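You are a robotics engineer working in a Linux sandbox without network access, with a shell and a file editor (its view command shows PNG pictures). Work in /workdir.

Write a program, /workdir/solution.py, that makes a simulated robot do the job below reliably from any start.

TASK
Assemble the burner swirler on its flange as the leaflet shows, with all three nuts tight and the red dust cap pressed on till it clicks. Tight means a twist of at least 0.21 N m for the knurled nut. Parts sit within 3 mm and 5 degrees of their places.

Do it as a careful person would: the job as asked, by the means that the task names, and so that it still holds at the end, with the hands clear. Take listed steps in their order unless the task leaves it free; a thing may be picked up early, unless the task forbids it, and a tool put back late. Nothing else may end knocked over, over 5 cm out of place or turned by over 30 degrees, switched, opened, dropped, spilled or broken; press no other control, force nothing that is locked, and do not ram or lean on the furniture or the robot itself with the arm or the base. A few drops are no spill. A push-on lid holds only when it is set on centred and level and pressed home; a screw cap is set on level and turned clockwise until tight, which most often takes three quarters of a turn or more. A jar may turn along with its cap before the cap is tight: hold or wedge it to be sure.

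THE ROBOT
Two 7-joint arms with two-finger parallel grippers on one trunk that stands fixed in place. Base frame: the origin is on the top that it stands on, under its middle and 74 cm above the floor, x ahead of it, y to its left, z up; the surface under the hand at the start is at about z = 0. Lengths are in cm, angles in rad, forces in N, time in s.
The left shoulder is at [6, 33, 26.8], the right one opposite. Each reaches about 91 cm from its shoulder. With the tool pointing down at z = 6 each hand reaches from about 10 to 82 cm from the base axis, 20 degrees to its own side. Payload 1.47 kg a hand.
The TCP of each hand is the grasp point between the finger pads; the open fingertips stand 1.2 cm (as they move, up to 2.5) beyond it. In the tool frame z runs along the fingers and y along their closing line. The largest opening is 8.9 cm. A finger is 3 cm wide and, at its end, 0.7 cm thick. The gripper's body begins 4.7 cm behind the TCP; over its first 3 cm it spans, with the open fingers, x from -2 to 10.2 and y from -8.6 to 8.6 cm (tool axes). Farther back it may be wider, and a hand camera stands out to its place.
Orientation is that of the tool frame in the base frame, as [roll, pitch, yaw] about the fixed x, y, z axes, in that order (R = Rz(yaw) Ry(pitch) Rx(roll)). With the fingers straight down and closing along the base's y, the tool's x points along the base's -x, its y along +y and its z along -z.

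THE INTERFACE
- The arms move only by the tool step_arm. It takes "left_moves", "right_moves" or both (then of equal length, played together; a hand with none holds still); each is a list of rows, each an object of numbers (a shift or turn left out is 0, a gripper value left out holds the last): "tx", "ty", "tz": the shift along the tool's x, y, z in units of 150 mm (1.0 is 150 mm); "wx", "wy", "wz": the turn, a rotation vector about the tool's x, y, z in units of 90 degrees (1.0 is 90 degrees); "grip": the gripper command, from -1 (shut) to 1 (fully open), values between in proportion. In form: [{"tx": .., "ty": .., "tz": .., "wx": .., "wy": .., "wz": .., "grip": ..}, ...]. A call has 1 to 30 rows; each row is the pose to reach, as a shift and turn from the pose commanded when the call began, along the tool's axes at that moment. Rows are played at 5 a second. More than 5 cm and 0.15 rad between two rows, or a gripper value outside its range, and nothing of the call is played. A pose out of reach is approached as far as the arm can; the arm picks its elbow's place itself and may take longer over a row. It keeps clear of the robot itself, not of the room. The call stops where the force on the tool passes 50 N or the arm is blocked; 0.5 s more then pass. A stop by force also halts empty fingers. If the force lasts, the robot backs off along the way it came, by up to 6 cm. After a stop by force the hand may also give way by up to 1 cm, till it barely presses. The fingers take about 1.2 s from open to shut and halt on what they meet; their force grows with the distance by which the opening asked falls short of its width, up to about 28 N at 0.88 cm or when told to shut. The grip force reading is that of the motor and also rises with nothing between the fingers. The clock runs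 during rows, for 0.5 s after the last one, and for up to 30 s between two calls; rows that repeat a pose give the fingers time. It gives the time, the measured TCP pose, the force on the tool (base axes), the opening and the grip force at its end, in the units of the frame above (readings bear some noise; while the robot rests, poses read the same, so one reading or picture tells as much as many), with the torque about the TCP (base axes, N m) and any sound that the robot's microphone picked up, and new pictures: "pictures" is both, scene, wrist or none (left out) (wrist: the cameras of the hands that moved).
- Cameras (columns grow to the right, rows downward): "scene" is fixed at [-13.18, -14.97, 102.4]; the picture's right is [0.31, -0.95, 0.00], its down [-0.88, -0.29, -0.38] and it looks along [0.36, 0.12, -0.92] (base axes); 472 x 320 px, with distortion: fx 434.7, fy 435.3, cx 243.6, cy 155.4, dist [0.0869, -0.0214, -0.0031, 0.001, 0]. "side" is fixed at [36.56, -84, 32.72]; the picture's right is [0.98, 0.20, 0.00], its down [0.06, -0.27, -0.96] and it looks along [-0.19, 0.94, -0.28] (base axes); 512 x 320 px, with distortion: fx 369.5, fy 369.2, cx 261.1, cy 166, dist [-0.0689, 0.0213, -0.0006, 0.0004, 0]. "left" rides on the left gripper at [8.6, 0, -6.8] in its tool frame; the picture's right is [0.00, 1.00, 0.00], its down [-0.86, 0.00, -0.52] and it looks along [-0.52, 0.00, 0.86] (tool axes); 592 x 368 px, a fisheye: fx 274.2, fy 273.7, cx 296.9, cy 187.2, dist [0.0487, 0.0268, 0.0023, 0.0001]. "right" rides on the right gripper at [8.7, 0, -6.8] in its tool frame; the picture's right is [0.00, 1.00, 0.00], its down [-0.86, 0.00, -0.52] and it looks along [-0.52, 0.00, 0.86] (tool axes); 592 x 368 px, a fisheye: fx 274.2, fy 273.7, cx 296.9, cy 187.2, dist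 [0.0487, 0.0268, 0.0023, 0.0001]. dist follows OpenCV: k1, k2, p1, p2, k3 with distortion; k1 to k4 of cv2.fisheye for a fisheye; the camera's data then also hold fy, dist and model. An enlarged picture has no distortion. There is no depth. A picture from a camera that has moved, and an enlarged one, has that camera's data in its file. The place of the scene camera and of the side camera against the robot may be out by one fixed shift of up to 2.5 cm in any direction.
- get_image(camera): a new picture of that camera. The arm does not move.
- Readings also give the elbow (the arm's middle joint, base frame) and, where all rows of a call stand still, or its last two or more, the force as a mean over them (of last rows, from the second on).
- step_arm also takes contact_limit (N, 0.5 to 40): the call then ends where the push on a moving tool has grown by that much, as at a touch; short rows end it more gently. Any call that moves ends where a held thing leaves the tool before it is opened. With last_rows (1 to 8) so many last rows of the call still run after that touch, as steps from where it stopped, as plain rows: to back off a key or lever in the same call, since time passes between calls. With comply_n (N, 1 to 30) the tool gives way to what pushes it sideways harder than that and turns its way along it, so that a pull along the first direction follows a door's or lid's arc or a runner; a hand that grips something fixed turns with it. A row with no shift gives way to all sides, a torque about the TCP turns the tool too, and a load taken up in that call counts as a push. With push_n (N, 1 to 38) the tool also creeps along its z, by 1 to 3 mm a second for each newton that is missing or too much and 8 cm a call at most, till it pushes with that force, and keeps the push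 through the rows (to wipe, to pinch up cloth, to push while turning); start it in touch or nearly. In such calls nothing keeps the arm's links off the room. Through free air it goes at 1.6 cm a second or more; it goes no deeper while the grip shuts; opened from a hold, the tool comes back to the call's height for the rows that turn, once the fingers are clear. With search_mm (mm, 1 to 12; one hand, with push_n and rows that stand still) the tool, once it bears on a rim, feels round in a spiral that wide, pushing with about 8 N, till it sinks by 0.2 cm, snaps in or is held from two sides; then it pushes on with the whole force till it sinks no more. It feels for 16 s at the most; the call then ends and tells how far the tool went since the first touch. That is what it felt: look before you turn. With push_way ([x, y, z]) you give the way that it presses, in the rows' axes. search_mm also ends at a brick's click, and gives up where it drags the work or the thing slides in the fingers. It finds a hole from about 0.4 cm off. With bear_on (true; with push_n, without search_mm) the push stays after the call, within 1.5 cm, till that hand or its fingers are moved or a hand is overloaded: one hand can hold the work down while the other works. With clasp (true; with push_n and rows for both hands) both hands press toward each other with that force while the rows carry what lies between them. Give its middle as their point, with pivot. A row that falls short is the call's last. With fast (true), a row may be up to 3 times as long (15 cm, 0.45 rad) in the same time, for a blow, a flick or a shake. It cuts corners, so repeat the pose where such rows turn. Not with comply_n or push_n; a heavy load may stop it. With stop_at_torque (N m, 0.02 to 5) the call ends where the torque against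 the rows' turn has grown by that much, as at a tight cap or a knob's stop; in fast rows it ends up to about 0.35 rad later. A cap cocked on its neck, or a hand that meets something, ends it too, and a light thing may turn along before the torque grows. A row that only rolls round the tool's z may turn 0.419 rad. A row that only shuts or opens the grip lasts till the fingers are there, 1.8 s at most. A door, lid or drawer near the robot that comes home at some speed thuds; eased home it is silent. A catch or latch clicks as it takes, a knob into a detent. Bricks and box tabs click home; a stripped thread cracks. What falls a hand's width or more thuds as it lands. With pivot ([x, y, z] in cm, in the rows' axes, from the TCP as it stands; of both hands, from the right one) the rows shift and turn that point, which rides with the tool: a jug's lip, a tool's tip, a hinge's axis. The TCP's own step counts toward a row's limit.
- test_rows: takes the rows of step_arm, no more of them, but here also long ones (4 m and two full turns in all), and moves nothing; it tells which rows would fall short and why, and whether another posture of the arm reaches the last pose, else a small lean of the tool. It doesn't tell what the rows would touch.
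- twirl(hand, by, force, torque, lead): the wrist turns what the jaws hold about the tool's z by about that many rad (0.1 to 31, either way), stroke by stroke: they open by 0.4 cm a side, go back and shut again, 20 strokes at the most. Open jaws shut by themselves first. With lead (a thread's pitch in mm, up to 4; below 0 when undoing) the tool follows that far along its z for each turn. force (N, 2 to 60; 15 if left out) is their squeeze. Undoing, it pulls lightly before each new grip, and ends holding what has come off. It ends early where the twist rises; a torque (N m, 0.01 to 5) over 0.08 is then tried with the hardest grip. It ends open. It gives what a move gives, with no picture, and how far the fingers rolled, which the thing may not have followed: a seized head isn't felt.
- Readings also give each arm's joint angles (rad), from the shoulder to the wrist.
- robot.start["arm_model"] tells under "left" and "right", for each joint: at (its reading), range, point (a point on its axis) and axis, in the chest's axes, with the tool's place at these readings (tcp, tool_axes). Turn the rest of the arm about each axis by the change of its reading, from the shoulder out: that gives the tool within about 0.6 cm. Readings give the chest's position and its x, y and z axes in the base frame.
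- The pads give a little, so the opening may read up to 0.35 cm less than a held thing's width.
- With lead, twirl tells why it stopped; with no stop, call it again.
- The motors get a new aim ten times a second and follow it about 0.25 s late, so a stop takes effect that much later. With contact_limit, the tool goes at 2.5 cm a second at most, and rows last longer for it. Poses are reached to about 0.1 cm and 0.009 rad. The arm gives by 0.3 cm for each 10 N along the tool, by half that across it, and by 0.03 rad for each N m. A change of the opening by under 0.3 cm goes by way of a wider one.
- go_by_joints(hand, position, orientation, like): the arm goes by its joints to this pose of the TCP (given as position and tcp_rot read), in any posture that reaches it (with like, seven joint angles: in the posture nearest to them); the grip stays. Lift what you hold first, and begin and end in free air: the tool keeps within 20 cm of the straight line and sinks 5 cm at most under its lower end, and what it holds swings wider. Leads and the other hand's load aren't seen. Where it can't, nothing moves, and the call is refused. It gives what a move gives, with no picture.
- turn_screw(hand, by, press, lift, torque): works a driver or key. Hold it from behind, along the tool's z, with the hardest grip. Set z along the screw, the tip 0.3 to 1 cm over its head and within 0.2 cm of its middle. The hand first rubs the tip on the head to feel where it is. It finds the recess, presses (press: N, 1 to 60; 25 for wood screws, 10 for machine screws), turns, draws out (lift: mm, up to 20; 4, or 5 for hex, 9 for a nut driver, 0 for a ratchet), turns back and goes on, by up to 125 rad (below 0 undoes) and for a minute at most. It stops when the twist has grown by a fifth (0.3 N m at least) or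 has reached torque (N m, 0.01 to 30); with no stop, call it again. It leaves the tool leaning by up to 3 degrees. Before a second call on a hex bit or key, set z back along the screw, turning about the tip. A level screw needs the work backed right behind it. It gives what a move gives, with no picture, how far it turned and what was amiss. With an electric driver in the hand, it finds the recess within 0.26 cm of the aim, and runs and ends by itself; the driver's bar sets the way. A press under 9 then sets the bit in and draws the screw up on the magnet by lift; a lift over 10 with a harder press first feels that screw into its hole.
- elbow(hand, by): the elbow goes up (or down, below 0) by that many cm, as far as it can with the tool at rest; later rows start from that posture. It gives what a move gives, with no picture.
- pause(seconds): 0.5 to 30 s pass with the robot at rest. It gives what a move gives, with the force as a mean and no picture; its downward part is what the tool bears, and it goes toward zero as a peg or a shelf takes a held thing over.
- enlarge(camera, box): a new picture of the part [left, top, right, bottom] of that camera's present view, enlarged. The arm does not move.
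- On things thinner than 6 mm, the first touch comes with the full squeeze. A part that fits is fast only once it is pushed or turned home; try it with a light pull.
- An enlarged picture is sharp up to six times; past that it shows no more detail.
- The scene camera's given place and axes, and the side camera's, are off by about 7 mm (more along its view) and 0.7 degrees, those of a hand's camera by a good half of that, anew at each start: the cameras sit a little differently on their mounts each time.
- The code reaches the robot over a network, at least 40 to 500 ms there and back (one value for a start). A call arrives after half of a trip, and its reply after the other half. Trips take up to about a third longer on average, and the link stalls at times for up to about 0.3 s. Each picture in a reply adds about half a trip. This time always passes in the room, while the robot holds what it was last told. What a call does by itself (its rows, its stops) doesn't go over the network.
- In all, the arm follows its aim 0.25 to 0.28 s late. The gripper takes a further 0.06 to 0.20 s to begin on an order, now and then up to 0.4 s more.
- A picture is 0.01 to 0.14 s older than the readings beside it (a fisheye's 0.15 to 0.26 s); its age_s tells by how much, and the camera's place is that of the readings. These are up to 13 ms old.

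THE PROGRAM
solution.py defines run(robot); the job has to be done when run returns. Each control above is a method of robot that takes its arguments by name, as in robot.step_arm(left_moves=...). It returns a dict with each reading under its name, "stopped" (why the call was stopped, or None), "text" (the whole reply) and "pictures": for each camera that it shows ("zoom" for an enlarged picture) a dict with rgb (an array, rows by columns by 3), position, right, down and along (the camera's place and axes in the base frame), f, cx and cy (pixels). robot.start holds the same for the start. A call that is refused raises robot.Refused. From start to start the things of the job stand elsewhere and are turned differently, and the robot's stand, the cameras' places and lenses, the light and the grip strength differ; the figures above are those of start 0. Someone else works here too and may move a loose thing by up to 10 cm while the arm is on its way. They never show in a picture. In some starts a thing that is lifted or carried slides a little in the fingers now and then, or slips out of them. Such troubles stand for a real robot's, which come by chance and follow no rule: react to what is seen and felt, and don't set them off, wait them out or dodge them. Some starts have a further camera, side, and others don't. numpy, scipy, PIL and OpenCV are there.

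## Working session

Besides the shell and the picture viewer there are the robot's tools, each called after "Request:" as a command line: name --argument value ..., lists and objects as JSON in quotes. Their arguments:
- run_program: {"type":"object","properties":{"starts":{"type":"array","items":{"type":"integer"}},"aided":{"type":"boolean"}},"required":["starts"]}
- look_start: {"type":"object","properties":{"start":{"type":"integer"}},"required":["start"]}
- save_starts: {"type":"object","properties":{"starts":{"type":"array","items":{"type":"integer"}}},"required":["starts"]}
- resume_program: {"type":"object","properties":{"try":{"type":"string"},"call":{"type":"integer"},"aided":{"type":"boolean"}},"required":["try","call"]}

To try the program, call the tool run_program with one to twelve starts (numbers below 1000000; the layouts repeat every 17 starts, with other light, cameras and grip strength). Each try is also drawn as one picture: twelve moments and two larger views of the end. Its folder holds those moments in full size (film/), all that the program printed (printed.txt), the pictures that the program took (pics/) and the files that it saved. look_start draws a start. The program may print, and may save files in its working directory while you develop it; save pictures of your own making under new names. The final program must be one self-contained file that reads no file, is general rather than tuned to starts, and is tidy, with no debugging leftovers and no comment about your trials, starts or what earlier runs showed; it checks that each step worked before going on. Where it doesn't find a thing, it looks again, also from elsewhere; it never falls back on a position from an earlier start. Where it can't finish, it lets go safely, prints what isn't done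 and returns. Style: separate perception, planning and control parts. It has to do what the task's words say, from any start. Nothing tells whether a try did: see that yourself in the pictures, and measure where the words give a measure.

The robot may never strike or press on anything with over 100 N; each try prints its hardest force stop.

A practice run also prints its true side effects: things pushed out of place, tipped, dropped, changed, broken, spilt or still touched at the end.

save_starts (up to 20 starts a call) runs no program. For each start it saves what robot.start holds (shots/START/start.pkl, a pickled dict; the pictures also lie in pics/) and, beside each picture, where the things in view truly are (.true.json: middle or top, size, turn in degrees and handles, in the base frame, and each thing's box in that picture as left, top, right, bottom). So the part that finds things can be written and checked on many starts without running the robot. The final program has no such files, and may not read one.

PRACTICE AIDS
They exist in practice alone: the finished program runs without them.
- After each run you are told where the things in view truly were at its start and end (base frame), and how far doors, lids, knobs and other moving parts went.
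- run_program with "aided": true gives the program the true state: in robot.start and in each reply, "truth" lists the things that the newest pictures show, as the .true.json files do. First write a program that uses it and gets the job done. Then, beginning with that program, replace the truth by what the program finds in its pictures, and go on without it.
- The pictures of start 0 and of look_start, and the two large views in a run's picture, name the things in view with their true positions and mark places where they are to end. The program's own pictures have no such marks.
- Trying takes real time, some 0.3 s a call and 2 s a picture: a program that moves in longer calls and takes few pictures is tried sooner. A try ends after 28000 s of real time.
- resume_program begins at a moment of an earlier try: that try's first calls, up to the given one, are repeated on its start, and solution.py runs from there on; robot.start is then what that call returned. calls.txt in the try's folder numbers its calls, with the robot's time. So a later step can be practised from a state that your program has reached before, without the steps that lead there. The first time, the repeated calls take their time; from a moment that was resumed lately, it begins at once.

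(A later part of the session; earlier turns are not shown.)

```bash
cd /workdir; cat src/30_planning.py src/35_grasps.py src/40_control.py
```

```text
# ======================================================================
# Planning: what is in the way, which posture reaches a pose, and by which route
# ======================================================================

@dataclass
class Reach:
    """A posture for the first of some poses, the room left round the arm in all of them, and its cost."""
    T: np.ndarray
    q: np.ndarray
    clearance: float
    cost: float


def ball_gaps(middles, radii, others):
    """For each posture, the least gap between its balls (n, m, 3) and other balls, fixed or per posture."""
    squares = ((middles ** 2).sum(-1)[..., None] + (others[..., :3] ** 2).sum(-1)[..., None, :]
               - 2 * middles @ np.swapaxes(others[..., :3], -1, -2))
    return (np.sqrt(np.maximum(squares, 0)) - radii[:, None] - others[..., None, :, 3]).min((1, 2))


def body_balls(arm, q, opening, column=True):
    hand = hand_balls(opening)
    return np.vstack([np.c_[arm.balls(arm.frames(q))[0], arm.radii], arm.column if column else arm.column[:0],
                      np.c_[apply(arm.tool(q), hand[:, :3]), hand[:, 3]]])


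class Planner:
    """Plans for one arm while the other stands still."""

    ROLLS = np.arange(-2.9, 2.95, 0.145)
    AMPLE = 3.0   # more clearance than this is worth nothing

    def __init__(self, arm, room, other_balls, opening, load=None, touched=()):
        """load: points of what the hand holds, in the tool's frame; touched: things that the hand may be at."""
        self.arm, self.room = arm, room
        self.fixed = np.vstack([pole_balls(), other_balls + [0, 0, 0, 1.5]])
        self.hand = hand_balls(opening)
        if load is not None:
            self.hand = np.vstack([self.hand, np.c_[load, np.zeros(len(load))]])
        self.solids = [(thing, thing.solid(), thing in touched) for thing in room.things]

    def hand_clearance(self, R, p):
        """The room left round the hand at tool poses R (n, 3, 3), p (n, 3)."""
        middles, radii = p[:, None] + self.hand[:, :3] @ R.transpose(0, 2, 1), self.hand[:, 3]
        gaps = self.room.distance(middles) - radii
        for thing, solid, touched in self.solids:
            near = (np.linalg.norm(middles - thing.T[:3, 3], axis=-1) < thing.kind.radius + 14) & (radii >= 0.1 * touched)
            if near.any():
                gap = solid.distance(middles[near]) - radii[np.nonzero(near)[1]]
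                gaps[near] = np.minimum(gaps[near], 15 * gap + 2 if touched else 2 * gap - 0.5)
        gaps = np.minimum(gaps.min(1), ball_gaps(middles, radii, np.vstack([self.fixed, self.arm.column])))
        return np.where((middles[..., 2] - radii).min(1) < -0.1, -9.0, gaps)

    def arm_clearance(self, q):
        """The room left round the links, and between the hand and the upper arm, in postures (n, 7)."""
        arm, frames = self.arm, self.arm.frames(q)
        middles, (R, p) = arm.balls(frames), frames[7]
        bulky = self.hand[self.hand[:, 3] > 1]
        outer = np.concatenate([middles[:, arm.links > 4], p[:, None] + bulky[:, :3] @ R.transpose(0, 2, 1)], 1)
        outer_radii = np.r_[arm.radii[arm.links > 4], bulky[:, 3]]
        upper = np.concatenate([middles, np.broadcast_to(arm.radii[:, None], (len(p), len(arm.radii), 1))], -1)
        return np.min([(np.minimum(self.room.distance(middles), middles[..., 2] - 8) - arm.radii).min(1),
                       ball_gaps(middles, arm.radii, self.fixed),
                       ball_gaps(outer, outer_radii, arm.column[:5]),
                       ball_gaps(outer, outer_radii, upper[:, :6])], 0)

    def clearance(self, q):
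        return np.minimum(self.arm_clearance(q), self.hand_clearance(*self.arm.frames(q)[7]))

    def reach(self, poses, near, roll=0.0):
        """The best posture that passes through poses, and can roll the tool that far either way; None if there is none."""
        arm, stack = self.arm, np.array(poses)
        hand = self.hand_clearance(stack[:, :3, :3], stack[:, :3, 3]).min()
        if hand < 0:
            return None
        q = np.array([arm.postures(T, self.ROLLS) for T in poses])
        q = q[:, np.isfinite(q).all((0, 2))]
        q = q[:, (np.abs(q - q[0]).max((0, 2)) < 1.2) & (np.abs(q[0, :, 4]) < 2.0)
              & (np.abs(q[0, :, 6]) < 2.9 - 1.15 * roll)]
        if not q.size:
            return None
        clearance = np.minimum(hand, self.arm_clearance(q.reshape(-1, 7)).reshape(q.shape[:2]).min(0))
        to_limit = np.minimum(q - arm.limits[:, 0], arm.limits[:, 1] - q).min((0, 2))
        cost = (np.maximum(self.AMPLE - clearance, 0) ** 2 + 0.8 * q[0, :, 4] ** 2 + 0.25 * np.abs(q[0, :, 2])
                + 0.15 * np.abs(q[0] - near).max(1) + 8 * np.maximum(0.25 - to_limit, 0)
                + 6 * np.maximum(0.9 - q[:, :, 3].min(0), 0) + 4 * np.abs(q - q[0]).max((0, 2)) ** 2)
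        cost[clearance < 0] = np.inf
        best = cost.argmin()
        return Reach(poses[0], q[0, best], clearance[best], cost[best]) if np.isfinite(cost[best]) else None

    def free(self, a, b, margin):
        """Whether the straight way between two postures keeps the margin, or what its ends have."""
        count = int(np.abs(b - a).max() / 0.035) + 4
        clearance = self.clearance(a + (b - a) * np.linspace(0, 1, count)[:, None])
        share = np.linspace(0, 1, count)
        ease = margin * np.abs(b - a).max() / 0.25
        needed = np.minimum(margin, np.minimum(clearance[0] + ease * share, clearance[-1] + ease * (1 - share)) - 0.4)
        return (clearance >= needed).all()

    def route(self, start, goal, trail=(), barred=()):
        """Postures that lead from start to goal by straight moves of the joints. trail: postures it has been in."""
        for margin in (2.0, 0.7):
            if ((tuple(start), tuple(goal)) not in barred) and self.free(start, goal, margin):
                return [goal]
            nodes = np.array([start, goal] + self.waypoints(start, goal, trail, margin))
            cost = 0.6 + np.abs(nodes[:, None] - nodes).max(-1)
            cost += 0.02 * self.arm.frames(nodes)[7][1][:, 2]
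            known = set()
            while True:
                length, before = dijkstra(np.where(np.isfinite(cost), cost, 0), indices=0, return_predecessors=True)
                if not np.isfinite(length[1]):
                    break
                path = [1]
                while path[0] != 0:
                    path.insert(0, before[path[0]])
                for leg in zip(path, path[1:]):
                    a, b = nodes[list(leg)]
                    if leg not in known and ((tuple(a), tuple(b)) in barred or not self.free(a, b, margin)):
                        cost[leg] = np.inf
                        break
                    known.add(leg)
                else:
                    return list(nodes[path[1:]])
        raise NoWay("no free way for the arm")

    def waypoints(self, start, goal, trail, margin):
        """Postures over, and drawn back from, both ends of a move, and some in the open between them."""
        arm, nodes = self.arm, list(trail)
        for q in (start, goal, (start + goal) / 2):
            T = arm.tool(q)
            out = unit((T[:3, 3] - arm.shoulder) * [1, 1, 0])
            shifts = [h * UP for h in (4, 9, 16, 26)] + [-8 * T[:3, 2]]
            shifts += [h * UP + d * out for h in (6, 18) for d in (-12, 10)]
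            for shift in shifts:
                options = arm.postures(moved(T, shift), q[6] + np.linspace(-0.6, 0.6, 9))
                if np.isfinite(options).any():
                    nodes.append(options[np.nanargmin(np.abs(options - q).sum(1))])
            nodes += [arm.upright(np.arctan2(out[1], out[0]), lean, bend, roll) for roll in (0.0, q[6])
                      for lean, bend in ((-1.05, 2.3), (-0.65, 2.2), (-0.2, 1.9))]
        nodes = np.array(nodes)
        nodes = nodes[((nodes > arm.limits[:, 0]) & (nodes < arm.limits[:, 1])).all(1)]
        return list(nodes[self.clearance(nodes) >= margin])


def cheapest(options):
    return min((option for option in options if option), key=lambda option: option.cost, default=None)


def plan_rest(planner, near, needed):
    """A posture in which an arm waits, drawn in and clear of the balls that the other arm needs."""
    arm = planner.arm
    q = np.array([arm.upright(azimuth, lean, bend, roll) for azimuth in np.arange(-10, 11) * PI / 12
                  for lean, bend in ((-0.85, 2.3), (-0.55, 2.25), (-0.25, 2.0)) for roll in (0, -PI / 2, PI / 2)])
    gaps = [ball_gaps(balls[None, :, :3], balls[:, 3], needed)[0]
            for balls in (body_balls(arm, posture, 8.9, column=False) for posture in q)]
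    cost = (2 * np.maximum(planner.AMPLE - planner.clearance(q), 0) ** 2 + 0.1 * np.maximum(14 - np.array(gaps), 0) ** 2
            + np.abs(q - near).max(1) + 0.5 * np.abs(q[:, 0]) + 0.2 * np.abs(q[:, 6]))
    return q[cost.argmin()]


def rank_viewpoints(camera, arm, points, lacking, screens):
    """Tool poses, best first, with how much detail each would add at points of the table that lack it."""
    ranked = []
    for radius in (22, 36, 50):
        for azimuth in np.arange(-5, 6) * PI / 7:
            for heading in azimuth + np.radians([-135, -45, 45, 135]):
                T = pose(arm.shoulder * [1, 1, 0] + polar(radius, azimuth, 32), pointing_down(heading))
                eye = T @ camera.mount
                shown = camera.lens.shows(apply(inverse(eye), points), border=12)
                detail = detail_at(points[shown], eye[:3, 3], camera.lens, screens + finger_shape(8.9).at(T))
                ranked.append((np.clip(detail - (ENOUGH_DETAIL - lacking[shown]), 0, lacking[shown]).sum(), T))
    return sorted(ranked, key=lambda entry: -entry[0])


# ======================================================================
# Planning: which hand holds a part, and how
# ======================================================================

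TILTS = np.radians([0, 12, 20, 28, 36])
RELEASE = 0.8           # how much wider than a part the fingers open to let it go
OVER_FLANGE = 11.5      # the height of a part's foot when it is brought over the flange


@dataclass
class Visit:
    """How a hand comes down to a spot: the tool's pose on the part, turned; and the posture rise cm over that."""
    spot: Spot
    turn: np.ndarray
    grasp: np.ndarray
    rise: float
    q: np.ndarray
    cost: float

    def tool(self, height=0.0):
        return raised(self.spot.pose() @ self.turn @ self.grasp, height)


def turns_of(kind):
    """The turns about its axis after which a part is as it was."""
    return [standing(0, 0, 0, yaw) for yaw in np.arange(0, 2 * PI - 0.01, kind.period or PI / 8)]


def grasp_of(kind, tilt=0.0):
    """The tool's pose in a part's frame. A tilted finger holds a low part near its lower corner."""
    R, slope = pointing_down(0, tilt), abs(np.sin(tilt)) + 1e-9
    offset = np.clip(1.55 - (kind.tips - 0.2) / slope, 0, 1.0)
    tip = max(kind.tips, 0.2 + (1.55 - offset) * slope) * UP + np.sign(tilt) * offset * R[:, 0]
    return pose(tip - fingertips(kind.width) * R[:, 2], R)


def plan_visit(planner, near, spot, turns, grasp, rise, roll=0.0):
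    """The cheapest way to come down to a spot with the grasp, turned by one of turns; None if there is none."""
    options = []
    for turn in turns:
        T = spot.pose() @ turn @ grasp
        reach = planner.reach([raised(T, rise), raised(T, rise / 2), T], near, roll)
        if reach:
            options.append(Visit(spot, turn, grasp, rise, reach.q, reach.cost + 0.01 * apart(T, pose(planner.arm.shoulder))))
    return cheapest(options)


def plan_pick(hand, kind, spots, grasp):
    return cheapest(plan_visit(hand.planner(kind.width + kind.play, touched=hand.rig.room.at(spot)), hand.joints(),
                               spot, turns_of(kind), grasp, kind.height - kind.tips + 5) for spot in spots)


def plan_put(hand, load, spots):
    """load: the part, with its pose in the tool's frame."""
    return cheapest(plan_visit(hand.planner(load.kind.width + RELEASE, load, [spot.thing]), hand.joints(),
                               spot, turns_of(load.kind), inverse(load.T), OVER_FLANGE - spot.pose()[2, 3]) for spot in spots)


def plan_transfer(hands, kind, sources, seats):
    """The hand, and its visits to a source and to a seat, that move one part most safely. Tilting costs extra."""
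    best, lowest = None, np.inf
    sides = np.arange(4) * PI / 6 if kind is COVER else [0.0]
    for tilt in sorted({*TILTS, *-TILTS}, key=abs):
        for hand in hands:
            extra = 14 * abs(tilt) + 0.5 * hand.resting
            for side in sides:
                grasp = standing(0, 0, 0, side) @ grasp_of(kind, tilt)
                pick = extra < lowest and plan_pick(hand, kind, sources, grasp)
                put = pick and extra + pick.cost < lowest and plan_put(hand, Thing(kind, inverse(grasp)), seats)
                if put and extra + pick.cost + put.cost < lowest:
                    best, lowest = (hand, pick, put), extra + pick.cost + put.cost
    if not best:
        raise Failed(f"no hand can bring the {kind.name} to its place")
    return best


def plan_strokes(hands, spot):
    """The hand, its visit to a nut in the middle of a stroke, and how far it can roll from there either way."""
    grasp = grasp_of(NUT)
    for roll in (1.64, 1.2, 0.8, 0.4):
        options = []
        for hand in hands:
            planner = hand.planner(NUT.width + RELEASE, touched=[spot.thing])
            sweeps = [(turn, np.array([spot.pose() @ turn @ standing(0, 0, 0, yaw) @ grasp for yaw in span(roll, roll / 12)]))
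                      for turn in turns_of(NUT)]
            turns = [turn for turn, sweep in sweeps if planner.hand_clearance(sweep[:, :3, :3], sweep[:, :3, 3]).min() > 1.2]
            visit = plan_visit(planner, hand.joints(), spot, turns, grasp, 6.0, roll)
            if visit and visit.cost < (5 if roll > 0.5 else np.inf):
                options.append((visit.cost + 0.5 * abs(visit.q[6]) + 0.5 * hand.resting, hand, visit))
        if options:
            return *min(options, key=lambda option: option[0])[1:], roll
    raise Failed("no hand can turn a nut on that stud")


def plan_press(hands, spot):
    """The hand, and its visit, that bring the shut fingertips down on the middle of the cap."""
    grasp = pose((0, 0, CAP.height + fingertips(0)), pointing_down(0))
    visits = [(plan_visit(hand.planner(0.0, touched=[spot.thing]), hand.joints(), spot, turns_of(CAP), grasp, 5.0), hand)
              for hand in hands]
    options = [(visit.cost + 0.5 * hand.resting, hand, visit) for visit, hand in visits if visit]
    if not options:
        raise Failed("no hand can press on the cap")
    return min(options, key=lambda option: option[0])[1:]


# ======================================================================
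# Control: one hand's moves, readings and pictures
# ======================================================================

class Rig:
    """The robot, its newest readings, and its two hands."""

    def __init__(self, robot):
        self.robot, self.readings, self.heard = robot, robot.start, []
        self.room = Room()
        self.hands = [Hand(self, name) for name in HANDS]
        self.feet = [Thing(POLE_FOOT, pose())] + [Thing(ARM_FOOT, standing(*h.arm.shoulder[:2])) for h in self.hands]

    def call(self, control, **arguments):
        reply = getattr(self.robot, control)(**arguments)
        if "clock" in reply and "left_position" in reply:
            self.readings = reply
        if reply.get("heard"):
            self.heard.append(str(reply["heard"]))
        return reply


class Hand:
    def __init__(self, rig, name):
        start = rig.robot.start
        self.rig, self.name = rig, name
        self.arm = Arm(start["arm_model"][name], start["chest position"])
        self.aim = self.tool()          # the pose last commanded
        self.camera = Camera(start["pictures"][name], self.aim)
        self.load = None                # the Thing that it holds, with its pose in the tool's frame
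        self.trail = []                 # the last postures that it travelled through
        self.resting = False
        self.still = True

    def reading(self, name):
        return np.array(self.rig.readings[f"{self.name}_{name}"], float)

    def tool(self):
        return pose(self.reading("position"), Rotation.from_euler("xyz", self.reading("tcp_rot")).as_matrix())

    def joints(self):
        return self.reading("joint angles")

    def opening(self):
        return float(self.reading("opening"))

    def holds(self, kind):
        """Whether the fingers stand as far apart as a part is wide."""
        return -0.38 < self.opening() - kind.width < 0.3

    def other(self):
        return next(hand for hand in self.rig.hands if hand is not self)

    def balls(self, q=None):
        return body_balls(self.arm, self.joints() if q is None else q, self.opening())

    def planner(self, opening=None, load=None, touched=(), alone=True):
        """alone: the other arm is taken to make way, which it does once the room is mapped."""
        room, other, load = self.rig.room, self.other(), load or self.load
        return Planner(self.arm, room, other.arm.core if alone and room.mapped() else other.balls(),
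                       self.opening() if opening is None else opening, load and load.solid().points[::4], touched)

    # ---- moves

    def travel(self, q):
        """Goes to the posture q, once the other arm has made way for it there and a little lower."""
        there = self.balls(q)
        if self.rig.room.mapped():
            self.other().make_way(np.vstack([there, there - [0, 0, 8, 0], self.balls((q + self.joints()) / 2)]))
        self.follow_route(q)
        self.resting = False

    def make_way(self, needed):
        own = body_balls(self.arm, self.joints(), self.opening(), column=False)
        if not self.resting or ball_gaps(own[None, :, :3], own[:, 3], needed)[0] < 6:
            rest = plan_rest(self.planner(alone=False), self.joints(), needed)
            if np.abs(rest - self.joints()).max() > 0.1:
                self.follow_route(rest)
            self.resting = True

    def follow_route(self, q):
        """Goes by the joints, round what is in the way, to the posture q."""
        planner, barred, start = self.planner(alone=False), set(), self.joints()
        for _ in range(8):
            for goal in planner.route(start, q, self.trail, barred):
                T = self.arm.tool(goal)
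                try:
                    reply = self.rig.call("go_by_joints", hand=self.name, position=T[:3, 3].tolist(), like=goal.tolist(),
                                          orientation=Rotation.from_matrix(T[:3, :3]).as_euler("xyz").tolist())
                except self.rig.robot.Refused:
                    barred.add((tuple(start), tuple(goal)))
                    break
                self.trail = self.trail[-5:] + [start]
                self.aim, self.still, start = T, False, goal
                if reply["stopped"]:
                    self.aim = self.tool()
                    self.check_load(reply)
                    raise Failed(f"the {self.name} arm was stopped: {reply['stopped']}")
            else:
                return
        raise NoWay(f"the {self.name} arm refuses that posture")

    def visit(self, T):
        """Travels to a pose if it can be reached; returns whether it can."""
        option = self.planner().reach([T], self.joints())
        if not option:
            return False
        try:
            self.travel(option.q)
        except NoWay:
            return False
        return True

    def rows(self, T, step, turn=0.14):
        way = inverse(self.aim) @ T
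        shift, spin = way[:3, 3], Rotation.from_matrix(way[:3, :3]).as_rotvec()
        count = int(max(1, np.ceil(np.linalg.norm(shift) / step), np.ceil(np.linalg.norm(spin) / turn)))
        return [row(shift * i / count, spin * i / count) for i in range(1, count + 1)]

    def play(self, rows, **options):
        self.still = False
        reply = self.rig.call("step_arm", **{f"{self.name}_moves": rows}, **options)
        self.check_load(reply)
        return reply

    def check_load(self, reply):
        if self.load and ("left the tool" in str(reply["stopped"]) or self.opening() < self.load.kind.width - 0.38):
            load, self.load, self.aim = self.load, None, self.tool()
            raise Dropped(load.kind, self.aim @ load.T)

    def move(self, T, step=3.0, **options):
        """Goes straight to T; returns whether it got there without a stop."""
        rows = self.rows(T, step)
        if len(rows) > 30:
            way = inverse(self.aim) @ T
            half = self.aim @ twist(np.r_[way[:3, 3], Rotation.from_matrix(way[:3, :3]).as_rotvec()] / 2)
            return self.move(half, step, **options) and self.move(T, step, **options)
        stopped = self.play(rows, **options)["stopped"]
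        here = self.tool()
        if stopped and "row's line" in stopped:
            way = unit(T[:3, 3] - self.aim[:3, 3])
            self.aim = pose(self.aim[:3, 3] + way * (way @ (here - self.aim)[:3, 3]), here[:3, :3])
        elif stopped or np.linalg.norm((here - T)[:3, 3]) > 0.7:
            self.aim = here
        else:
            self.aim = T
            return True
        return False

    def lift(self, height, step=3.0, **options):
        """Goes straight up, or down for a height below 0."""
        return self.move(raised(self.aim, height), step, **options)

    def roll(self, angle, step=0.41, sink=0.0, **options):
        """Rolls the tool clockwise in rows of about step rad, going along its z by a little; returns the stop, if any."""
        count = int(max(1, np.ceil(abs(angle) / step - 1e-6), np.ceil(abs(sink) / 0.12)))
        shares = np.arange(1, count + 1) / count
        stopped = self.play([row((0, 0, sink * share), (0, 0, angle * share)) for share in shares], **options)["stopped"]
        self.aim = self.tool() if stopped else self.aim @ standing(0, 0, sink, angle)
        return stopped

    def centre(self, T, tolerance):
        """Works off what the tool is level off T."""
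        for _ in range(2):
            self.settle()
            miss = (T - self.tool())[:3, 3] * [1, 1, 0]
            if np.linalg.norm(miss) < tolerance:
                break
            self.move(pose(self.aim[:3, 3] + (1 if np.linalg.norm(miss) > 0.2 else 0.7) * miss, T[:3, :3]), 1.0)

    def feel_in(self, width, force):
        """Feels round in a spiral of that width in mm till what it holds sinks, and then pushes it down."""
        self.play([row()] * 3, push_n=force, search_mm=width, push_way=(-self.aim[2, :3]).tolist())
        self.aim = self.tool()

    def height_over(self, T):
        return self.tool()[2, 3] - T[2, 3]

    def grip(self, opening):
        self.play([{"grip": float(np.clip(opening / 4.45 - 1, -1, 1))}])

    def settle(self):
        if not self.still:
            self.rig.call("pause", seconds=0.5)
            self.still = True

    # ---- pictures

    def screens(self, thing):
        """All that may hide a thing from the camera."""
        others = [other for other in self.rig.room.things + self.rig.feet if other is not thing and apart(other.T, thing.T) < 30]
        solids = sum((other.solid() for other in others), Shape())
        return solids + self.load.solid().at(self.tool()) if self.load and self.load is not thing else solids

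    def look(self, points=None):
        """A view of all that the camera sees, or an enlarged one round points."""
        self.settle()
        lens, tool = self.camera.lens, self.tool()
        if points is None:
            picture = self.rig.call("get_image", camera=self.name)["pictures"][self.name]
        else:
            pixels = np.clip(lens.project(apply(inverse(tool @ self.camera.mount), points)), 0, lens.size)
            half = np.clip(np.ptp(pixels, axis=0).max() / 2 + 8, 50, lens.size.min() / 2)
            middle = np.clip((pixels.min(0) + pixels.max(0)) / 2, half, lens.size - half)
            box = [int(round(edge)) for edge in (*(middle - half), *(middle + half))]
            picture = self.rig.call("enlarge", camera=self.name, box=box)["pictures"]["zoom"]
        return View(picture, self.camera, tool, self.opening(), np.vstack([pole_balls(), self.balls(), self.other().balls()]))


def row(shift=(0, 0, 0), spin=(0, 0, 0)):
    return dict(zip(("tx", "ty", "tz", "wx", "wy", "wz"), [*map(float, np.divide(shift, 15)), *map(float, np.divide(spin, PI / 2))]))
```

```bash
cd /workdir; cat src/50_survey_moves.py src/60_skills.py src/70_job.py
```

```text
# ======================================================================
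# Control: looking round
# ======================================================================

# Places close to the robot and high over the table from which each hand looks first, and its turns there.
LOOKOUTS = {"right": ((18, -14, 36), (135, 45, -45, -135)), "left": ((30, 30, 36), (-135, -45, 45, 135))}


def draw_in(hand):
    """Lifts the hand and brings it toward its shoulder, which is safe before anything is known of the room."""
    foot = hand.arm.shoulder * [1, 1, 0]
    out = (hand.aim[:3, 3] - foot) * [1, 1, 0]
    hand.move(raised(hand.aim, 36 - hand.aim[2, 3]), 4.5)
    hand.move(moved(hand.aim, -out * max(0, 1 - 30 / np.linalg.norm(out))), 4.5)


def circle_round(hand, position, turns, points=None):
    """Views from one place, with the camera turned by each of turns (degrees) from the way the arm reaches."""
    azimuth = np.arctan2(*(position - hand.arm.shoulder)[1::-1])
    return [hand.look(points) for turn in turns if hand.visit(pose(position, pointing_down(azimuth + np.radians(turn))))]


def look_round(rig):
    views = []
    for hand in rig.hands[::-1]:
        own = [] if hand.load else circle_round(hand, np.array(LOOKOUTS[hand.name][0], float), LOOKOUTS[hand.name][1])
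        hand.camera.blue = hand.camera.blue or table_blueness(own)
        views += own
    return views


def calibrate_hand(hand, flange):
    """Finds how the hand's camera sits on its mount, from views of the flange."""
    frame = apply(flange.T, (circle(10.4, 0) + circle(9.2, 7)).points)
    views = circle_round(hand, flange.T[:3, 3] + 30 * UP, (-120, 0, 120), frame)
    views += circle_round(hand, flange.T[:3, 3] + 16 * UP, (135, 45, -45, -135), frame)
    if len(views) < 3:
        raise Failed(f"the {hand.name} hand cannot look at the flange from enough sides")
    for reach in (1.5, 0.3):
        fits = [locate(view, FLANGE.shape, flange.T, reach, PI / 3) for view in views[:3]]
        flange.T, quality = calibrate(hand.camera, views, FLANGE.shape, max(fits, key=lambda fit: fit[1])[0])
    if quality < 0.7:
        raise Failed(f"the {hand.name} camera does not show the flange clearly")


def look_further(rig, views, count):
    """Adds up to count views of those parts of the table that the views so far show poorly."""
    room = rig.room
    screens = sum((foot.solid() for foot in rig.feet), room.fixtures)
    for _ in range(count):
        points, lacking = TopView(views, room.table, room.size, 0.6, room.fixtures).wanting(screens)
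        ranked = [(gain, T, hand) for hand in rig.hands if not hand.load
                  for gain, T in rank_viewpoints(hand.camera, hand.arm, points, lacking, screens) if gain > 25]
        for _, T, hand in sorted(ranked, key=lambda entry: -entry[0]):
            if hand.visit(T):
                views.append(hand.look())
                break
        else:
            return


def survey(rig):
    """Maps the room, calibrates both cameras and finds the things of the job."""
    for hand in rig.hands:
        draw_in(hand)
    views = look_round(rig)
    rig.room, top = map_room(views, rig.feet, KIT[:1])
    if not rig.room.things:
        raise Failed("the flange was not found")
    flange = rig.room.things[0]
    for hand in rig.hands:
        calibrate_hand(hand, flange)
    rig.room, top = map_room(views, rig.feet, [], [flange])
    look_further(rig, views, 5)
    rig.room, top = map_room(views, rig.feet, KIT[1:], [flange])
    for thing in rig.room.things[1:]:
        if thing.kind is RACK:
            thing.carries = [(VANE, pocket) for pocket in POCKETS]
        if thing.kind.period:
            top.orient(thing)


def search(rig, kind, near):
    """Looks for one more thing of a kind: from over the pose near, then from all round. Returns it and the top view."""
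    room, views = rig.room, []

    def from_near():
        hand = min((hand for hand in rig.hands if not hand.load), key=lambda hand: apart(near, pose(hand.arm.shoulder)))
        out = (near[:3, 3] - hand.arm.shoulder) * [1, 1, 0]
        place = hand.arm.shoulder * [1, 1, 0] + unit(out) * np.clip(np.linalg.norm(out) - 6, 22, 55) + 30 * UP
        views.extend(circle_round(hand, place, (135, 45, -45, -135)))

    for look in (from_near, lambda: views.extend(look_round(rig)), lambda: look_further(rig, views, 5)):
        look()
        if views:
            top = TopView(views, room.table, room.size, 0.3, room.fixtures)
            for thing in top.find(kind, 1, room.things + rig.feet):
                return thing, top
    raise Failed(f"the {kind.name} was not found")


def find_again(rig, thing):
    """Finds a thing that is no longer where it was."""
    rig.room.things.remove(thing)
    try:
        found, top = search(rig, thing.kind, thing.T)
    finally:
        rig.room.things.append(thing)
    thing.T = found.T if thing.kind.oblong else pose(found.T[:3, 3], thing.T[:3, :3])
    if thing.kind.period:
        top.orient(thing)


# ======================================================================
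# Control: taking, fitting, tightening and pressing
# ======================================================================

CLEAR = 0.5         # the share of a thing's edges that a picture must show
PITCH = 0.125       # of the studs' thread
NUT_RUN = 0.85      # how far a nut goes down from where it is set on
TIGHT = 0.23        # N m, with a margin for the reading's noise


def frame_round(T, radius, height):
    return apply(T, (circle(radius, 0, 12) + circle(radius, height, 12)).points)


def reach_of(kind):
    """The radius that a close picture of a part has to take in."""
    return np.linalg.norm(kind.shape.points[:, :2], axis=1).max() + 0.5


def sight(hand, spot, close, also=()):
    """Corrects the pose of a spot's thing from a picture of all of it, or from a close one of the spot.

    also: further points that the picture is to show."""
    thing, kind = spot.thing, spot.thing.kind
    covered = hand.load and hand.load.kind is COVER
    local = close and kind in (FLANGE, RACK) and not covered
    frame = frame_round(spot.pose(), 4.3, 3.0) if local else frame_round(thing.T, reach_of(kind) + 0.7 * (not close), kind.height)
    view = hand.look(np.vstack([frame, *also]))
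    if hand.load:
        sight_load(hand, view)
    reach = 0.35 if close else 1.0
    turn = 0.0 if local or not kind.period else 0.03 if covered else reach / kind.radius
    T, quality = locate(view, thing.shape(), thing.T, reach, turn, hand.screens(thing), spot.place[:3, 3] + 2 * UP if local else None)
    if quality < CLEAR:
        raise Missing(thing)
    thing.T = T


def sight_load(hand, view):
    """Corrects the pose of the held part, which may have slid, tipped or turned in the fingers."""
    load, kind = hand.load, hand.load.kind
    T = view.tool @ load.T
    if kind is COVER:
        T = T @ standing(0, 0, 0, wrap(yaw_of(locate(view, kind.shape, T, 0.6, 0.3)[0]) - yaw_of(T)))
    T, quality = locate_freely(view, kind.shape, T, (-1.6, 0.45), 0.05)
    if quality < CLEAR:
        raise Failed(f"the {kind.name} does not show clearly in the fingers")
    load.T = inverse(view.tool) @ T


def come_down(hand, visit, kind, opening):
    """Brings the open fingers round a part, with one look from over it and one from just above."""
    spot = visit.spot
    hand.grip(opening)
    hand.travel(visit.q)
    sight(hand, spot, close=False)
    if not hand.move(visit.tool(kind.height - kind.tips + 1.0), 0.6, contact_limit=6):
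        raise Missing(spot.thing)
    sight(hand, spot, close=True)
    hand.centre(visit.tool(), 0.11)
    hand.lift(-hand.height_over(visit.tool()), 0.35, contact_limit=5)
    if hand.height_over(visit.tool()) > 0.3:
        raise Missing(spot.thing)


def take(hand, visit, kind):
    """Grips a part, sees how it lies in the fingers while it still stands, and lifts it."""
    come_down(hand, visit, kind, kind.width + kind.play)
    hand.grip(0)
    if not hand.holds(kind):
        raise Missing(visit.spot.thing)
    expected = inverse(hand.tool()) @ visit.spot.pose()
    expected[1, 3] = 0
    view = hand.look(frame_round(hand.tool() @ expected, reach_of(kind), kind.height))
    T, quality = locate(view, kind.shape, view.tool @ expected, 0.25, 0.03 * bool(kind.period))
    hand.load = Thing(kind, inverse(view.tool) @ T if quality > CLEAR else expected)
    hand.rig.room.remove(visit.spot)
    hand.lift(1.5, 0.75)
    hand.lift(visit.rise - 1.5)


def line_up(hand, visit, close):
    """Corrects a visit from one picture of the held part and its seat."""
    kind = hand.load.kind
    sight(hand, visit.spot, close, [frame_round(hand.tool() @ hand.load.T, reach_of(kind), kind.height)])
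    visit.grasp = inverse(hand.load.T)


def push_home(hand, visit):
    """Lowers the held part onto its seat, feeling round for it where it catches; returns whether it got there."""
    def home():
        hand.settle()
        return hand.height_over(visit.tool()) < 0.18

    hand.lift(-hand.height_over(visit.tool()) - 0.1, 0.2, contact_limit=5)
    for width in (2, 4):
        if home():
            return True
        hand.feel_in(width, 18 if hand.load.kind is CAP else 9)
    return home()


def put(hand, seats):
    """Fits the held part to one of seats, lets it go and checks it; returns that seat."""
    kind = hand.load.kind
    visit = plan_put(hand, hand.load, seats)
    if not visit:
        raise Failed(f"the {hand.name} hand cannot bring the {kind.name} to its place")
    hand.travel(visit.q)
    line_up(hand, visit, close=False)
    for _ in range(4):
        hand.move(visit.tool(kind.entry + 0.6), 0.6, contact_limit=6)
        line_up(hand, visit, close=True)
        hand.centre(visit.tool(), 0.06)
        if push_home(hand, visit):
            break
        hand.lift(kind.entry + 0.6 - hand.height_over(visit.tool()), 0.3)
    else:
        raise Failed(f"the {kind.name} does not go into its place")
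    hand.load = None
    hand.grip(kind.width + RELEASE)
    hand.lift(visit.rise)
    check_seated(hand, visit.spot, kind)
    visit.spot.thing.carries.append((kind, visit.spot.place))
    return visit.spot


def check_seated(hand, spot, kind):
    """Checks in a picture that a part stands at a spot of the flange."""
    expected = spot.pose()
    others = Thing(FLANGE, spot.thing.T, [(held, at) for held, at in spot.thing.carries
                                          if held is not kind or apart(at, spot.place) > 0.1])
    view = hand.look(frame_round(expected, reach_of(kind) + 0.3, kind.height))
    T, quality = locate_freely(view, kind.shape, expected, (-0.3, 1.25), 0.15, others.solid())
    miss = apply(T, kind.height / 2 * UP) - apply(expected, kind.height / 2 * UP)
    if quality < CLEAR:
        raise Dropped(kind, expected)
    if np.hypot(*miss[:2]) > 0.3 or abs(miss[2] + 0.1) > 0.45 or lean_of(T) > 0.1:
        raise Askew(Thing(kind, T))


def tighten(rig, spot):
    """Runs a nut down its stud, stroke by stroke, and tightens it till it bears the twist that is asked for."""
    hand, visit, roll = plan_strokes(rig.hands, spot)
    come_down(hand, visit, NUT, NUT.width + RELEASE)
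    hand.lift(0.1 - NUT_RUN, 0.3)
    middle = visit.tool(0.1 - NUT_RUN)

    def stroke(angle, step, torque=None):
        """Returns whether the nut stood that torque."""
        hand.roll(-roll - wrap(yaw_of(middle) - yaw_of(hand.aim)), sink=hand.aim[2, 3] - middle[2, 3])
        hand.centre(pose(middle[:3, 3], hand.aim[:3, :3]), 0.14)
        hand.grip(0)
        if not hand.holds(NUT):
            raise Failed("the nut is not between the fingers")
        limit = {"stop_at_torque": torque + max(0.0, -float(hand.reading("moment")[2]))} if torque else {}
        stopped = hand.roll(angle, step, 0.04 + PITCH * angle / (2 * PI), **limit)
        hand.grip(NUT.width + RELEASE)
        return "torque" in str(stopped)

    for _ in range(int(1.5 * PI * NUT_RUN / PITCH / roll)):
        if stroke(2 * roll, 0.41, 0.12):
            break
    else:
        raise Failed("the nut turns without coming tight")
    for _ in range(6):
        for _ in range(2):
            stroke(min(2 * roll, 1.64), 0.41)
        if stroke(0.6, 0.025, TIGHT):
            break
    else:
        raise Failed("the nut does not bear the twist that is asked for")
    hand.roll(-wrap(yaw_of(middle) - yaw_of(hand.aim)))
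    hand.lift(visit.rise)
    rig.room.remove(spot)
    spot.thing.carries.append((NUT, raised(spot.place, -NUT_RUN)))
    check_seated(hand, Spot(spot.thing, raised(spot.place, -NUT_RUN)), NUT)


def press_cap(rig, spot):
    """Presses the cap home with the shut fingertips."""
    hand, visit = plan_press(rig.hands, spot)
    hand.grip(0)
    hand.travel(visit.q)
    hand.move(visit.tool(1.5), 0.6, contact_limit=6)
    hand.lift(-hand.height_over(visit.tool()) - 1.0, 0.1, contact_limit=25)
    hand.settle()
    hand.lift(visit.rise)
    check_seated(hand, spot, CAP)


# ======================================================================
# The job
# ======================================================================

def back_off(hand):
    """Takes a hand that is down among the parts straight up, clear of them."""
    if not hand.load and hand.opening() < 8 and hand.reading("finger_force") > 5:
        hand.grip(hand.opening() + RELEASE)
    foot = hand.aim[2, 3] - 7
    if foot < OVER_FLANGE:
        hand.lift(min(OVER_FLANGE - foot, 7), 1.5)


def fit_one(rig, kind, seats):
    """Fits one part to one of seats; returns that seat."""
    flange = seats[0].thing
    for _ in range(6):
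        hand = next((hand for hand in rig.hands if hand.load), None)
        try:
            if not hand:
                if not rig.room.supply(kind):
                    rig.room.things.append(search(rig, kind, flange.T)[0])
                hand, pick, _ = plan_transfer(rig.hands, kind, rig.room.supply(kind), seats)
                take(hand, pick, kind)
            return put(hand, seats)
        except Missing as trouble:
            print(f"{trouble}; looking for it")
            back_off(hand)
            find_again(rig, trouble.thing)
        except Askew as trouble:
            print(f"{trouble}; taking it again")
            rig.room.things.append(trouble.thing)
        except Dropped as trouble:
            print(f"{trouble}; looking for it")
            back_off(hand)
            hand.grip(8.9)
            rig.room.things.append(search(rig, kind, trouble.T)[0])
    raise Failed(f"the {kind.name} could not be fitted")


def free_seats(flange, kind, places):
    return [Spot(flange, place) for place in places
            if not any(held is kind and apart(at, place) < 0.1 for held, at in flange.carries)]


def assemble(rig):
    flange = rig.room.of_kind(FLANGE)[0]
    for kind, places in STEPS:
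        while seats := free_seats(flange, kind, places):
            seat = fit_one(rig, kind, seats)
            if kind is NUT:
                tighten(rig, seat)
            if kind is CAP:
                press_cap(rig, seat)
    for hand in rig.hands:
        hand.make_way(np.array([[*flange.T[:3, 3] + z * UP, 12] for z in (5, 15)]))


def run(robot):
    rig = Rig(robot)
    try:
        survey(rig)
        assemble(rig)
    except Failed as trouble:
        print(f"Not done: {trouble}.")
```

```bash
cd /workdir; cat dev/f_trace.py dev/f_probe.py dev/lib.py dev/resume.py dev/build.py dev/ed.py; ls runs | tail -30
```

```text
_real_run=run
def run(robot):
    import pickle,time,traceback,sys
    G=globals(); log=[]; rigs=[]; truth={}; t0=time.time()
    np.set_printoptions(precision=2,suppress=True,linewidth=200)
    out=open('trace.txt','w')
    def say(*a): print('%6.1f'%rigs[0].readings['clock'] if rigs else '',*a,file=out,flush=True)
    def caller(k=2):
        f=sys._getframe(k); n=[]
        while f and len(n)<4:
            if f.f_code.co_name not in('wrapped','<listcomp>','<genexpr>','<lambda>'): n.append(f.f_code.co_name)
            f=f.f_back
        return n
    def wrap_(owner,name,after,before=None):
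        real=G[name] if owner is None else getattr(owner,name)
        def wrapped(*a,**k):
            if before: before(*a,**k)
            r=real(*a,**k); after(r,*a,**k); return r
        if owner is None: G[name]=wrapped
        else: setattr(owner,name,wrapped)
    nothing=lambda *a,**k:None
    wrap_(Rig,'__init__',lambda r,s,*a:rigs.append(s))
    last={}
    def on_call(r,s,control,**a):
        last['n']=last.get('n',0)+1
        if r.get('truth'): last['truth']=r['truth']
        if r.get('heard'): say('HEARD',r['heard'],control,'call',last['n'])
        if r.get('stopped') and 'contact_limit' not in a and 'stop_at_torque' not in a: say('STOPPED',control,r['stopped'][:150])
        if r.get('pictures'): last['pic']=list(r['pictures'].values())[0]
    wrap_(Rig,'call',on_call)
    def on_look(v,hand,points=None):
        v.index=len(log); pic={k:x for k,x in last['pic'].items() if k!='rgb'}
        pic['jpg']=cv2.imencode('.jpg',last['pic']['rgb'][:,:,::-1],[1,97,cv2.IMWRITE_JPEG_SAMPLING_FACTOR,cv2.IMWRITE_JPEG_SAMPLING_FACTOR_444])[1]
        log.append(dict(pic=pic,hand=hand.name,tool=v.tool,opening=v.opening,mount=hand.camera.mount,blue=hand.camera.blue,robot=v.robot,by=caller(),call=last['n'],
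            things=[(t.kind.name,t.T,[(k.name,p) for k,p in t.carries]) for t in hand.rig.room.things],load=hand.load and (hand.load.kind.name,hand.load.T),truth=last.get('truth'),fits=[],
            table=(hand.rig.room.table,hand.rig.room.size),clock=hand.rig.readings['clock']))
    wrap_(Hand,'look',on_look)
    def on_locate(r,view,shape,T,*a,**k):
        by=caller()
        if by[0]=='calibrate_hand': return
        d=(r[0]-T)[:3,3]; dy=wrap(yaw_of(r[0])-yaw_of(T))
        log[view.index]['fits'].append((by[0],T,r[0],r[1]))
        say('  see #%d %s/%s q=%.2f d=%s yaw %.3f lean %.3f'%(view.index,by[0],by[1],r[1],d,dy,lean_of(r[0])))
    wrap_(None,'locate',on_locate); wrap_(None,'locate_freely',on_locate)
    wrap_(None,'calibrate',lambda r,c,*a:say('calibrated q=%.2f'%r[1],r[0][:2,3]))
    def state(rig):
        return dict(table=rig.room.table,size=rig.room.size,clutter=rig.room.clutter,fixtures=(rig.room.fixtures.drums,rig.room.fixtures.blocks),call=last['n'],resting={h.name:h.resting for h in rig.hands},
          things=[(t.kind.name,t.T,[(k.name,p) for k,p in t.carries]) for t in rig.room.things],cams={h.name:(h.camera.mount,h.camera.blue) for h in rig.hands},readings={k:v for k,v in rig.readings.items() if k not in('pictures','truth')})
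    states=[]
    def on_survey(r,rig): say('survey',[(t.kind.name.split()[-1],t.T[:2,3].round(1).tolist()) for t in rig.room.things])
    wrap_(None,'survey',on_survey)
    wrap_(None,'plan_transfer',lambda r,hands,kind,*a:say('== %s: %s at %s tilt %.0f heading %.0f cost %.1f %.1f call %d'%(kind.name,r[0].name,r[1].spot.pose()[:2,3],np.degrees(np.arcsin(r[1].grasp[2,0])),np.degrees(yaw_of(r[1].tool())),r[1].cost,r[2].cost,last['n'])),
          lambda hands,*a:states.append(state(hands[0].rig)))
    wrap_(None,'plan_strokes',lambda r,*a:say('== tighten: %s roll %.1f cost %.1f call %d'%(r[0].name,r[2],r[1].cost,last['n'])))
    def on_centre(r,h,T,*a):
        if caller()[0]!='stroke': say('  centred',(h.tool()-T)[:2,3],'calls',last['n']-last['c'])
    wrap_(Hand,'centre',on_centre,lambda *a:last.update(c=last['n']))
    def on_lift(r,h,height,step=3,**k):
        if 'contact_limit' in k: say('  %s by %.2f limit %s ->'%(caller()[0],height,k['contact_limit']),'ok' if r else 'stop',h.tool()[:3,3],'F',h.reading('force'))
    wrap_(Hand,'lift',on_lift)
    wrap_(Hand,'feel_in',lambda r,h,*a:say('  felt',a,h.tool()[:3,3],h.reading('force'),h.rig.readings['stopped'],[(k,v) for k,v in h.rig.readings.items() if not k.startswith(('left','right','chest','clock','text','stopped','pictures','truth'))]))
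    wrap_(None,'push_home',lambda r,h,v:say('  home' if r else '  NOT HOME','over %.2f'%h.height_over(v.tool()),'off',(h.tool()-v.tool())[:2,3],'F',h.reading('force'),'w',h.opening()))
    wrap_(Hand,'grip',lambda r,h,w:say('  shut',h.opening(),h.reading('finger_force')) if w==0 and caller()[0]!='stroke' else None)
    def on_turn(r,h,angle,step=0,sink=0,**k):
        if step: say('  stroke %.2f/%.2f lim %.2f turned %.2f'%(angle,step,k.get('stop_at_torque',0),(last['yaw']-yaw_of(h.tool())+.3)%(2*PI)-.3),'STOP' if r else '',h.tool()[:3,3],'F',h.reading('force'),'M %.2f w %.2f'%(h.reading('moment')[2],h.opening()))
    wrap_(Hand,'roll',on_turn,lambda h,*a,**k:last.update(yaw=yaw_of(h.tool())))
    def on_fail(r,s,*a):
        say('FAILED-RAISED',s,caller(3))
        if rigs[0].room.mapped():
            f=sys._getframe(2); states.append(dict(state(rigs[0]),failed=str(s),trail={h.name:h.trail for h in rigs[0].hands},
                                local={k:v for k,v in f.f_locals.items() if isinstance(v,(np.ndarray,float,int,str))}))
    Failed.__init__=(lambda real:lambda s,*a:(real(s,*a),on_fail(None,s))[0])(Exception.__init__)
    if 'RESUME' in G:
        import base64,zlib
        st0,S=pickle.loads(zlib.decompress(base64.b85decode(RESUME)))
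        class Proxy:
            start={**st0,**{k:v for k,v in robot.start.items() if k not in('pictures','arm_model')}}
            def __getattr__(s,k): return getattr(real_robot,k)
        for p in st0['pictures'].values(): p['rgb']=np.zeros(p['rgb'],np.uint8)
        real_robot,robot=robot,Proxy()
        K={k.name:k for k in (FLANGE,RACK,VANE,CONE,NOZZLE,COVER,NUT,RING,CAP)}
        def restore(rig):
            last['n']=S['call']
            rig.readings=S['readings']
            rig.room=Room(S['table'],S['size'],Shape(drums=S['fixtures'][0],blocks=S['fixtures'][1]),S['clutter'],[Thing(K[n],T,[(K[k],p) for k,p in c]) for n,T,c in S['things']])
            for h in rig.hands: h.camera.mount,h.camera.blue=S['cams'][h.name]; h.aim=h.tool(); h.resting=S.get('resting',{}).get(h.name,False)
        G['survey']=restore
    try: _real_run(robot)
    except Exception as e: traceback.print_exc(file=out); print('CRASH',repr(e)[:100],[f.name for f in traceback.extract_tb(e.__traceback__) if f.name!='wrapped'][-4:])
    finally:
        pickle.dump(dict(start={k:v for k,v in (FULLSTART if 'FULLSTART' in G else robot.start).items()},log=log,states=states),open('trace.pkl','wb'))
        print('calls',last['n'],'real %.0f'%(time.time()-t0))
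        say('END calls %d pictures %d cpu %.0f real %.0f'%(last['n'],len(log),time.process_time(),time.time()-t0))
_roll=Hand.roll; _probed=[]
def _nut_yaw(h):
    r=h.rig.robot.get_image(camera='scene'); r2=h.rig.robot.get_image(camera=h.name)
    return [t['yaw'] for t in list(r.get('truth',[]))+list(r2.get('truth',[])) if 'nut' in t['name'] and np.linalg.norm(np.array(t['centre'][:2])-h.aim[:2,3])<1][:1]
def _probe(h,angle,step=0.41,sink=0.0,**k):
    if step<0.1 and not _probed and _nut_yaw(h):
        _probed.append(1); out=[('y',_nut_yaw(h))]
        h.grip(NUT.width+RELEASE); _roll(h,1.0); h.grip(0)
        for i in range(14):
            _roll(h,-0.06); out.append((round(float(h.reading('moment')[2]),2),_nut_yaw(h)))
        open('probe.txt','w').write(str(out))
    return _roll(h,angle,step,sink,**k)
Hand.roll=_probe
import glob,pickle,sys,time
for _f in sorted(glob.glob('/workdir/src/*.py')): exec(compile(open(_f).read(),_f,'exec'))
np.set_printoptions(precision=2,suppress=True,linewidth=170)
def rundir(n): return glob.glob(f'/workdir/runs/{n:03d}_*')[0]
def sheet(ims,cols,w=None,path='/workdir/tmp/a.png'):
    if w: ims=[cv2.resize(i,(w,int(i.shape[0]*w/i.shape[1])),interpolation=cv2.INTER_AREA) for i in ims]
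    H=max(i.shape[0] for i in ims); W=max(i.shape[1] for i in ims); rows=-(-len(ims)//cols)
    o=np.zeros((rows*H,cols*W,3),np.uint8)
    for k,i in enumerate(ims): o[k//cols*H:k//cols*H+i.shape[0],k%cols*W:k%cols*W+i.shape[1]]=i if i.ndim==3 else i[...,None]
    cv2.imwrite(path,o[:,:,::-1])
def survey(n,run='01[678]'):
    return pickle.load(open(sorted(glob.glob(f'/workdir/runs/{run}_start{n}/survey.pkl'))[0],'rb'))
SURVEYS=list(range(17))+[17,19,23,33]
def readtool(r,h): return pose(r[h+'_position'],Rotation.from_euler('xyz',r[h+'_tcp_rot']).as_matrix())
def load_views(n,run='01[678]'):
    d=survey(n,run); st=d['start']
    cams={h:Camera(st['pictures'][h],readtool(st,h)) for h in HANDS}
    arms={h:Arm(st['arm_model'][h],st['chest position']) for h in HANDS}
    views=[]
    for e in d['log']:
        r=e['readings']; h=e['hand']
        v=View(e['pic'],cams[h],readtool(r,h),r[h+'_opening']); v.hand=h; v.tag=e['tag']
        v.robot=np.vstack([pole_balls()]+[body_balls(arms[k],np.array(r[k+'_joint angles']),r[k+'_opening']) for k in HANDS])
        views.append(v)
    for h in HANDS: cams[h].blue=table_blueness([v for v in views if v.hand==h and v.tag=='s1'])
    return d,cams,arms,views
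def truth_of(d,name): return [t for t in d['truth'] if name in t['name']]
def peak(tv,kind,inside):
    s,y=tv.match(kind,inside); i=np.unravel_index(s.argmax(),s.shape)
    return standing(*tv.place(i),yaw_of(tv.T)+y[i]),s[i]
def draw(view,pts,im=None,col=(0,255,0),r=1):
    im=np.ascontiguousarray(view.rgb.astype(np.uint8)) if im is None else im
    ok=view.shows(pts)
    for p in view.pixels(pts[ok]): cv2.circle(im,(int(p[0]*16),int(p[1]*16)),int(r*16),col,-1,cv2.LINE_AA,4)
    return im
def wire(shape):
    out=[]
    for M,h in shape.blocks:
        for ax in range(3):
            o=[a for a in range(3) if a!=ax]
            for s1 in(-1,1):
                for s2 in(-1,1):
                    p=np.zeros((40,3)); p[:,ax]=np.linspace(-h[ax],h[ax],40); p[:,o[0]]=s1*h[o[0]]; p[:,o[1]]=s2*h[o[1]]; out.append(apply(M,p))
    return np.vstack(out)
def calibrated(n,run):
    d,cams,arms,views=load_views(n,run)
    room,top=map_room(views[:8],KIT[:1]); F=room.things[0].T
    for h in HANDS:
        vs=[v for v in views if v.hand==h and v.tag=='cal']
        if vs:
            best=max([locate(v,FLANGE.shape,F,1.2,PI/3) for v in vs[:2]],key=lambda f:f[1])
            calibrate(cams[h],vs,FLANGE.shape,best[0])
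    return d,cams,arms,[v for v in views if v.tag!='cal']

NAMES={'burner flange':FLANGE,'hub cone':CONE,'fuel nozzle':NOZZLE,'outlet cover':COVER,'copper seal ring':RING,'knurled nut':NUT}
def report(d,room):
    out=[]
    for th in room.things:
        ts=[t for t in d['truth'] if NAMES.get(t['name']) is th.kind]
        e=min([np.linalg.norm(th.T[:2,3]-t['centre'][:2]) for t in ts],default=9)
        out.append('%s %.2f %s'%(th.kind.name.split()[-1],getattr(th,'score',0),'%.1f'%e if e<2 else th.T[:2,3].round(1)))
    return ' | '.join(out)
KINDS={k.name:k for k in (FLANGE,RACK,VANE,CONE,NOZZLE,COVER,NUT,RING,CAP)}
def trace(run,start=None):
    f=glob.glob(f'/workdir/runs/{run:03d}_start{start if start is not None else "*"}/trace.pkl')[0]
    return pickle.load(open(f,'rb'))
def things_of(l): return [Thing(KINDS[n],T,[(KINDS[k],p) for k,p in c]) for n,T,c in l]
def view_of(d,i):
    e=d['log'][i]; st=d['start']; h=e['hand']
    cam=Camera(st['pictures'][h],readtool(st,h)); cam.mount=e['mount']; cam.blue=e['blue']
    pic=dict(e['pic']); pic['rgb']=cv2.imdecode(pic['jpg'],1)[:,:,::-1]
    v=View(pic,cam,e['tool'],e['opening'],e['robot']); v.e=e; v.things=things_of(e['things']); v.load=e['load'] and Thing(KINDS[e['load'][0]],e['load'][1]); return v
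def overlay(v,load=True):
    im=np.ascontiguousarray(v.rgb.astype(np.uint8))
    for by,T0,T,q in v.e['fits']:
        if by=='sight_load': sh=v.load.kind.shape
        else:
            c=[t for t in v.things if np.allclose(t.T,T0)]
            sh=c[0].shape() if c and by!='check_seated' else [t for t in v.things if t.kind is FLANGE][0].carries[-1][0].shape
        o=Outline(v,sh,T); im=draw(v,apply(T,o.points),im,(0,255,0) if by!='sight_load' else (255,0,255),1.0)
    return im
def held_truth(e):
    ts=[t for t in e['truth'] or [] if np.linalg.norm(np.array(t['centre'])-e['tool'][:3,3])<5.0]
    return min(ts,key=lambda t:np.linalg.norm(np.array(t['centre'])-e['tool'][:3,3]),default=None)
# python3 dev/resume.py RUN START CALL [extra footers] : builds solution.py that resumes from the state saved at that call
import sys,glob,pickle,zlib,base64,subprocess
run,start,call=map(int,sys.argv[1:4])
d=pickle.load(open(glob.glob(f'/workdir/runs/{run:03d}_start{start}/trace.pkl')[0],'rb'))
S=[s for s in d['states'] if s['call']==call][0]
st={k:v for k,v in d['start'].items() if k!='truth'}
st['pictures']={h:{**p,'rgb':p['rgb'].shape} for h,p in st['pictures'].items()}
open('/workdir/tmp/f_resume.py','w').write('RESUME=%r\n'%base64.b85encode(zlib.compress(pickle.dumps((st,S)))).decode())
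subprocess.run(['python3','/workdir/dev/build.py','/workdir/tmp/f_resume.py',*sys.argv[4:],'/workdir/dev/f_trace.py'])
import glob,sys
s=''.join(open(f).read() for f in sorted(glob.glob('/workdir/src/*.py')))
for f in sys.argv[1:]: s+='\n\n'+open(f).read()
open('/workdir/solution.py','w').write(s)
import glob
def sub(prefix,a,b,n=1):
    path=glob.glob(f'/workdir/src/{prefix}*.py')[0] if not prefix.startswith(('dev','/')) else prefix
    s=open(path).read(); assert a in s,(path,a); open(path,'w').write(s.replace(a,b,n))
def between(prefix,a,b,new):
    """replace from the start of a up to (not including) b"""
    path=glob.glob(f'/workdir/src/{prefix}*.py')[0]
    s=open(path).read(); i=s.index(a); j=s.index(b,i) if b else len(s); open(path,'w').write(s[:i]+new+s[j:])
019_start16
019_start19
019_start6
020_start16
020_start19
021_start15
022_start15
023_start1
023_start15
023_start4
024_start0
024_start1
024_start10
024_start13
024_start2
024_start3
024_start5
024_start7
025_start0
025_start11
025_start12
025_start14
025_start15
025_start16
025_start2
025_start4
025_start6
025_start7
025_start8
025_start9
```

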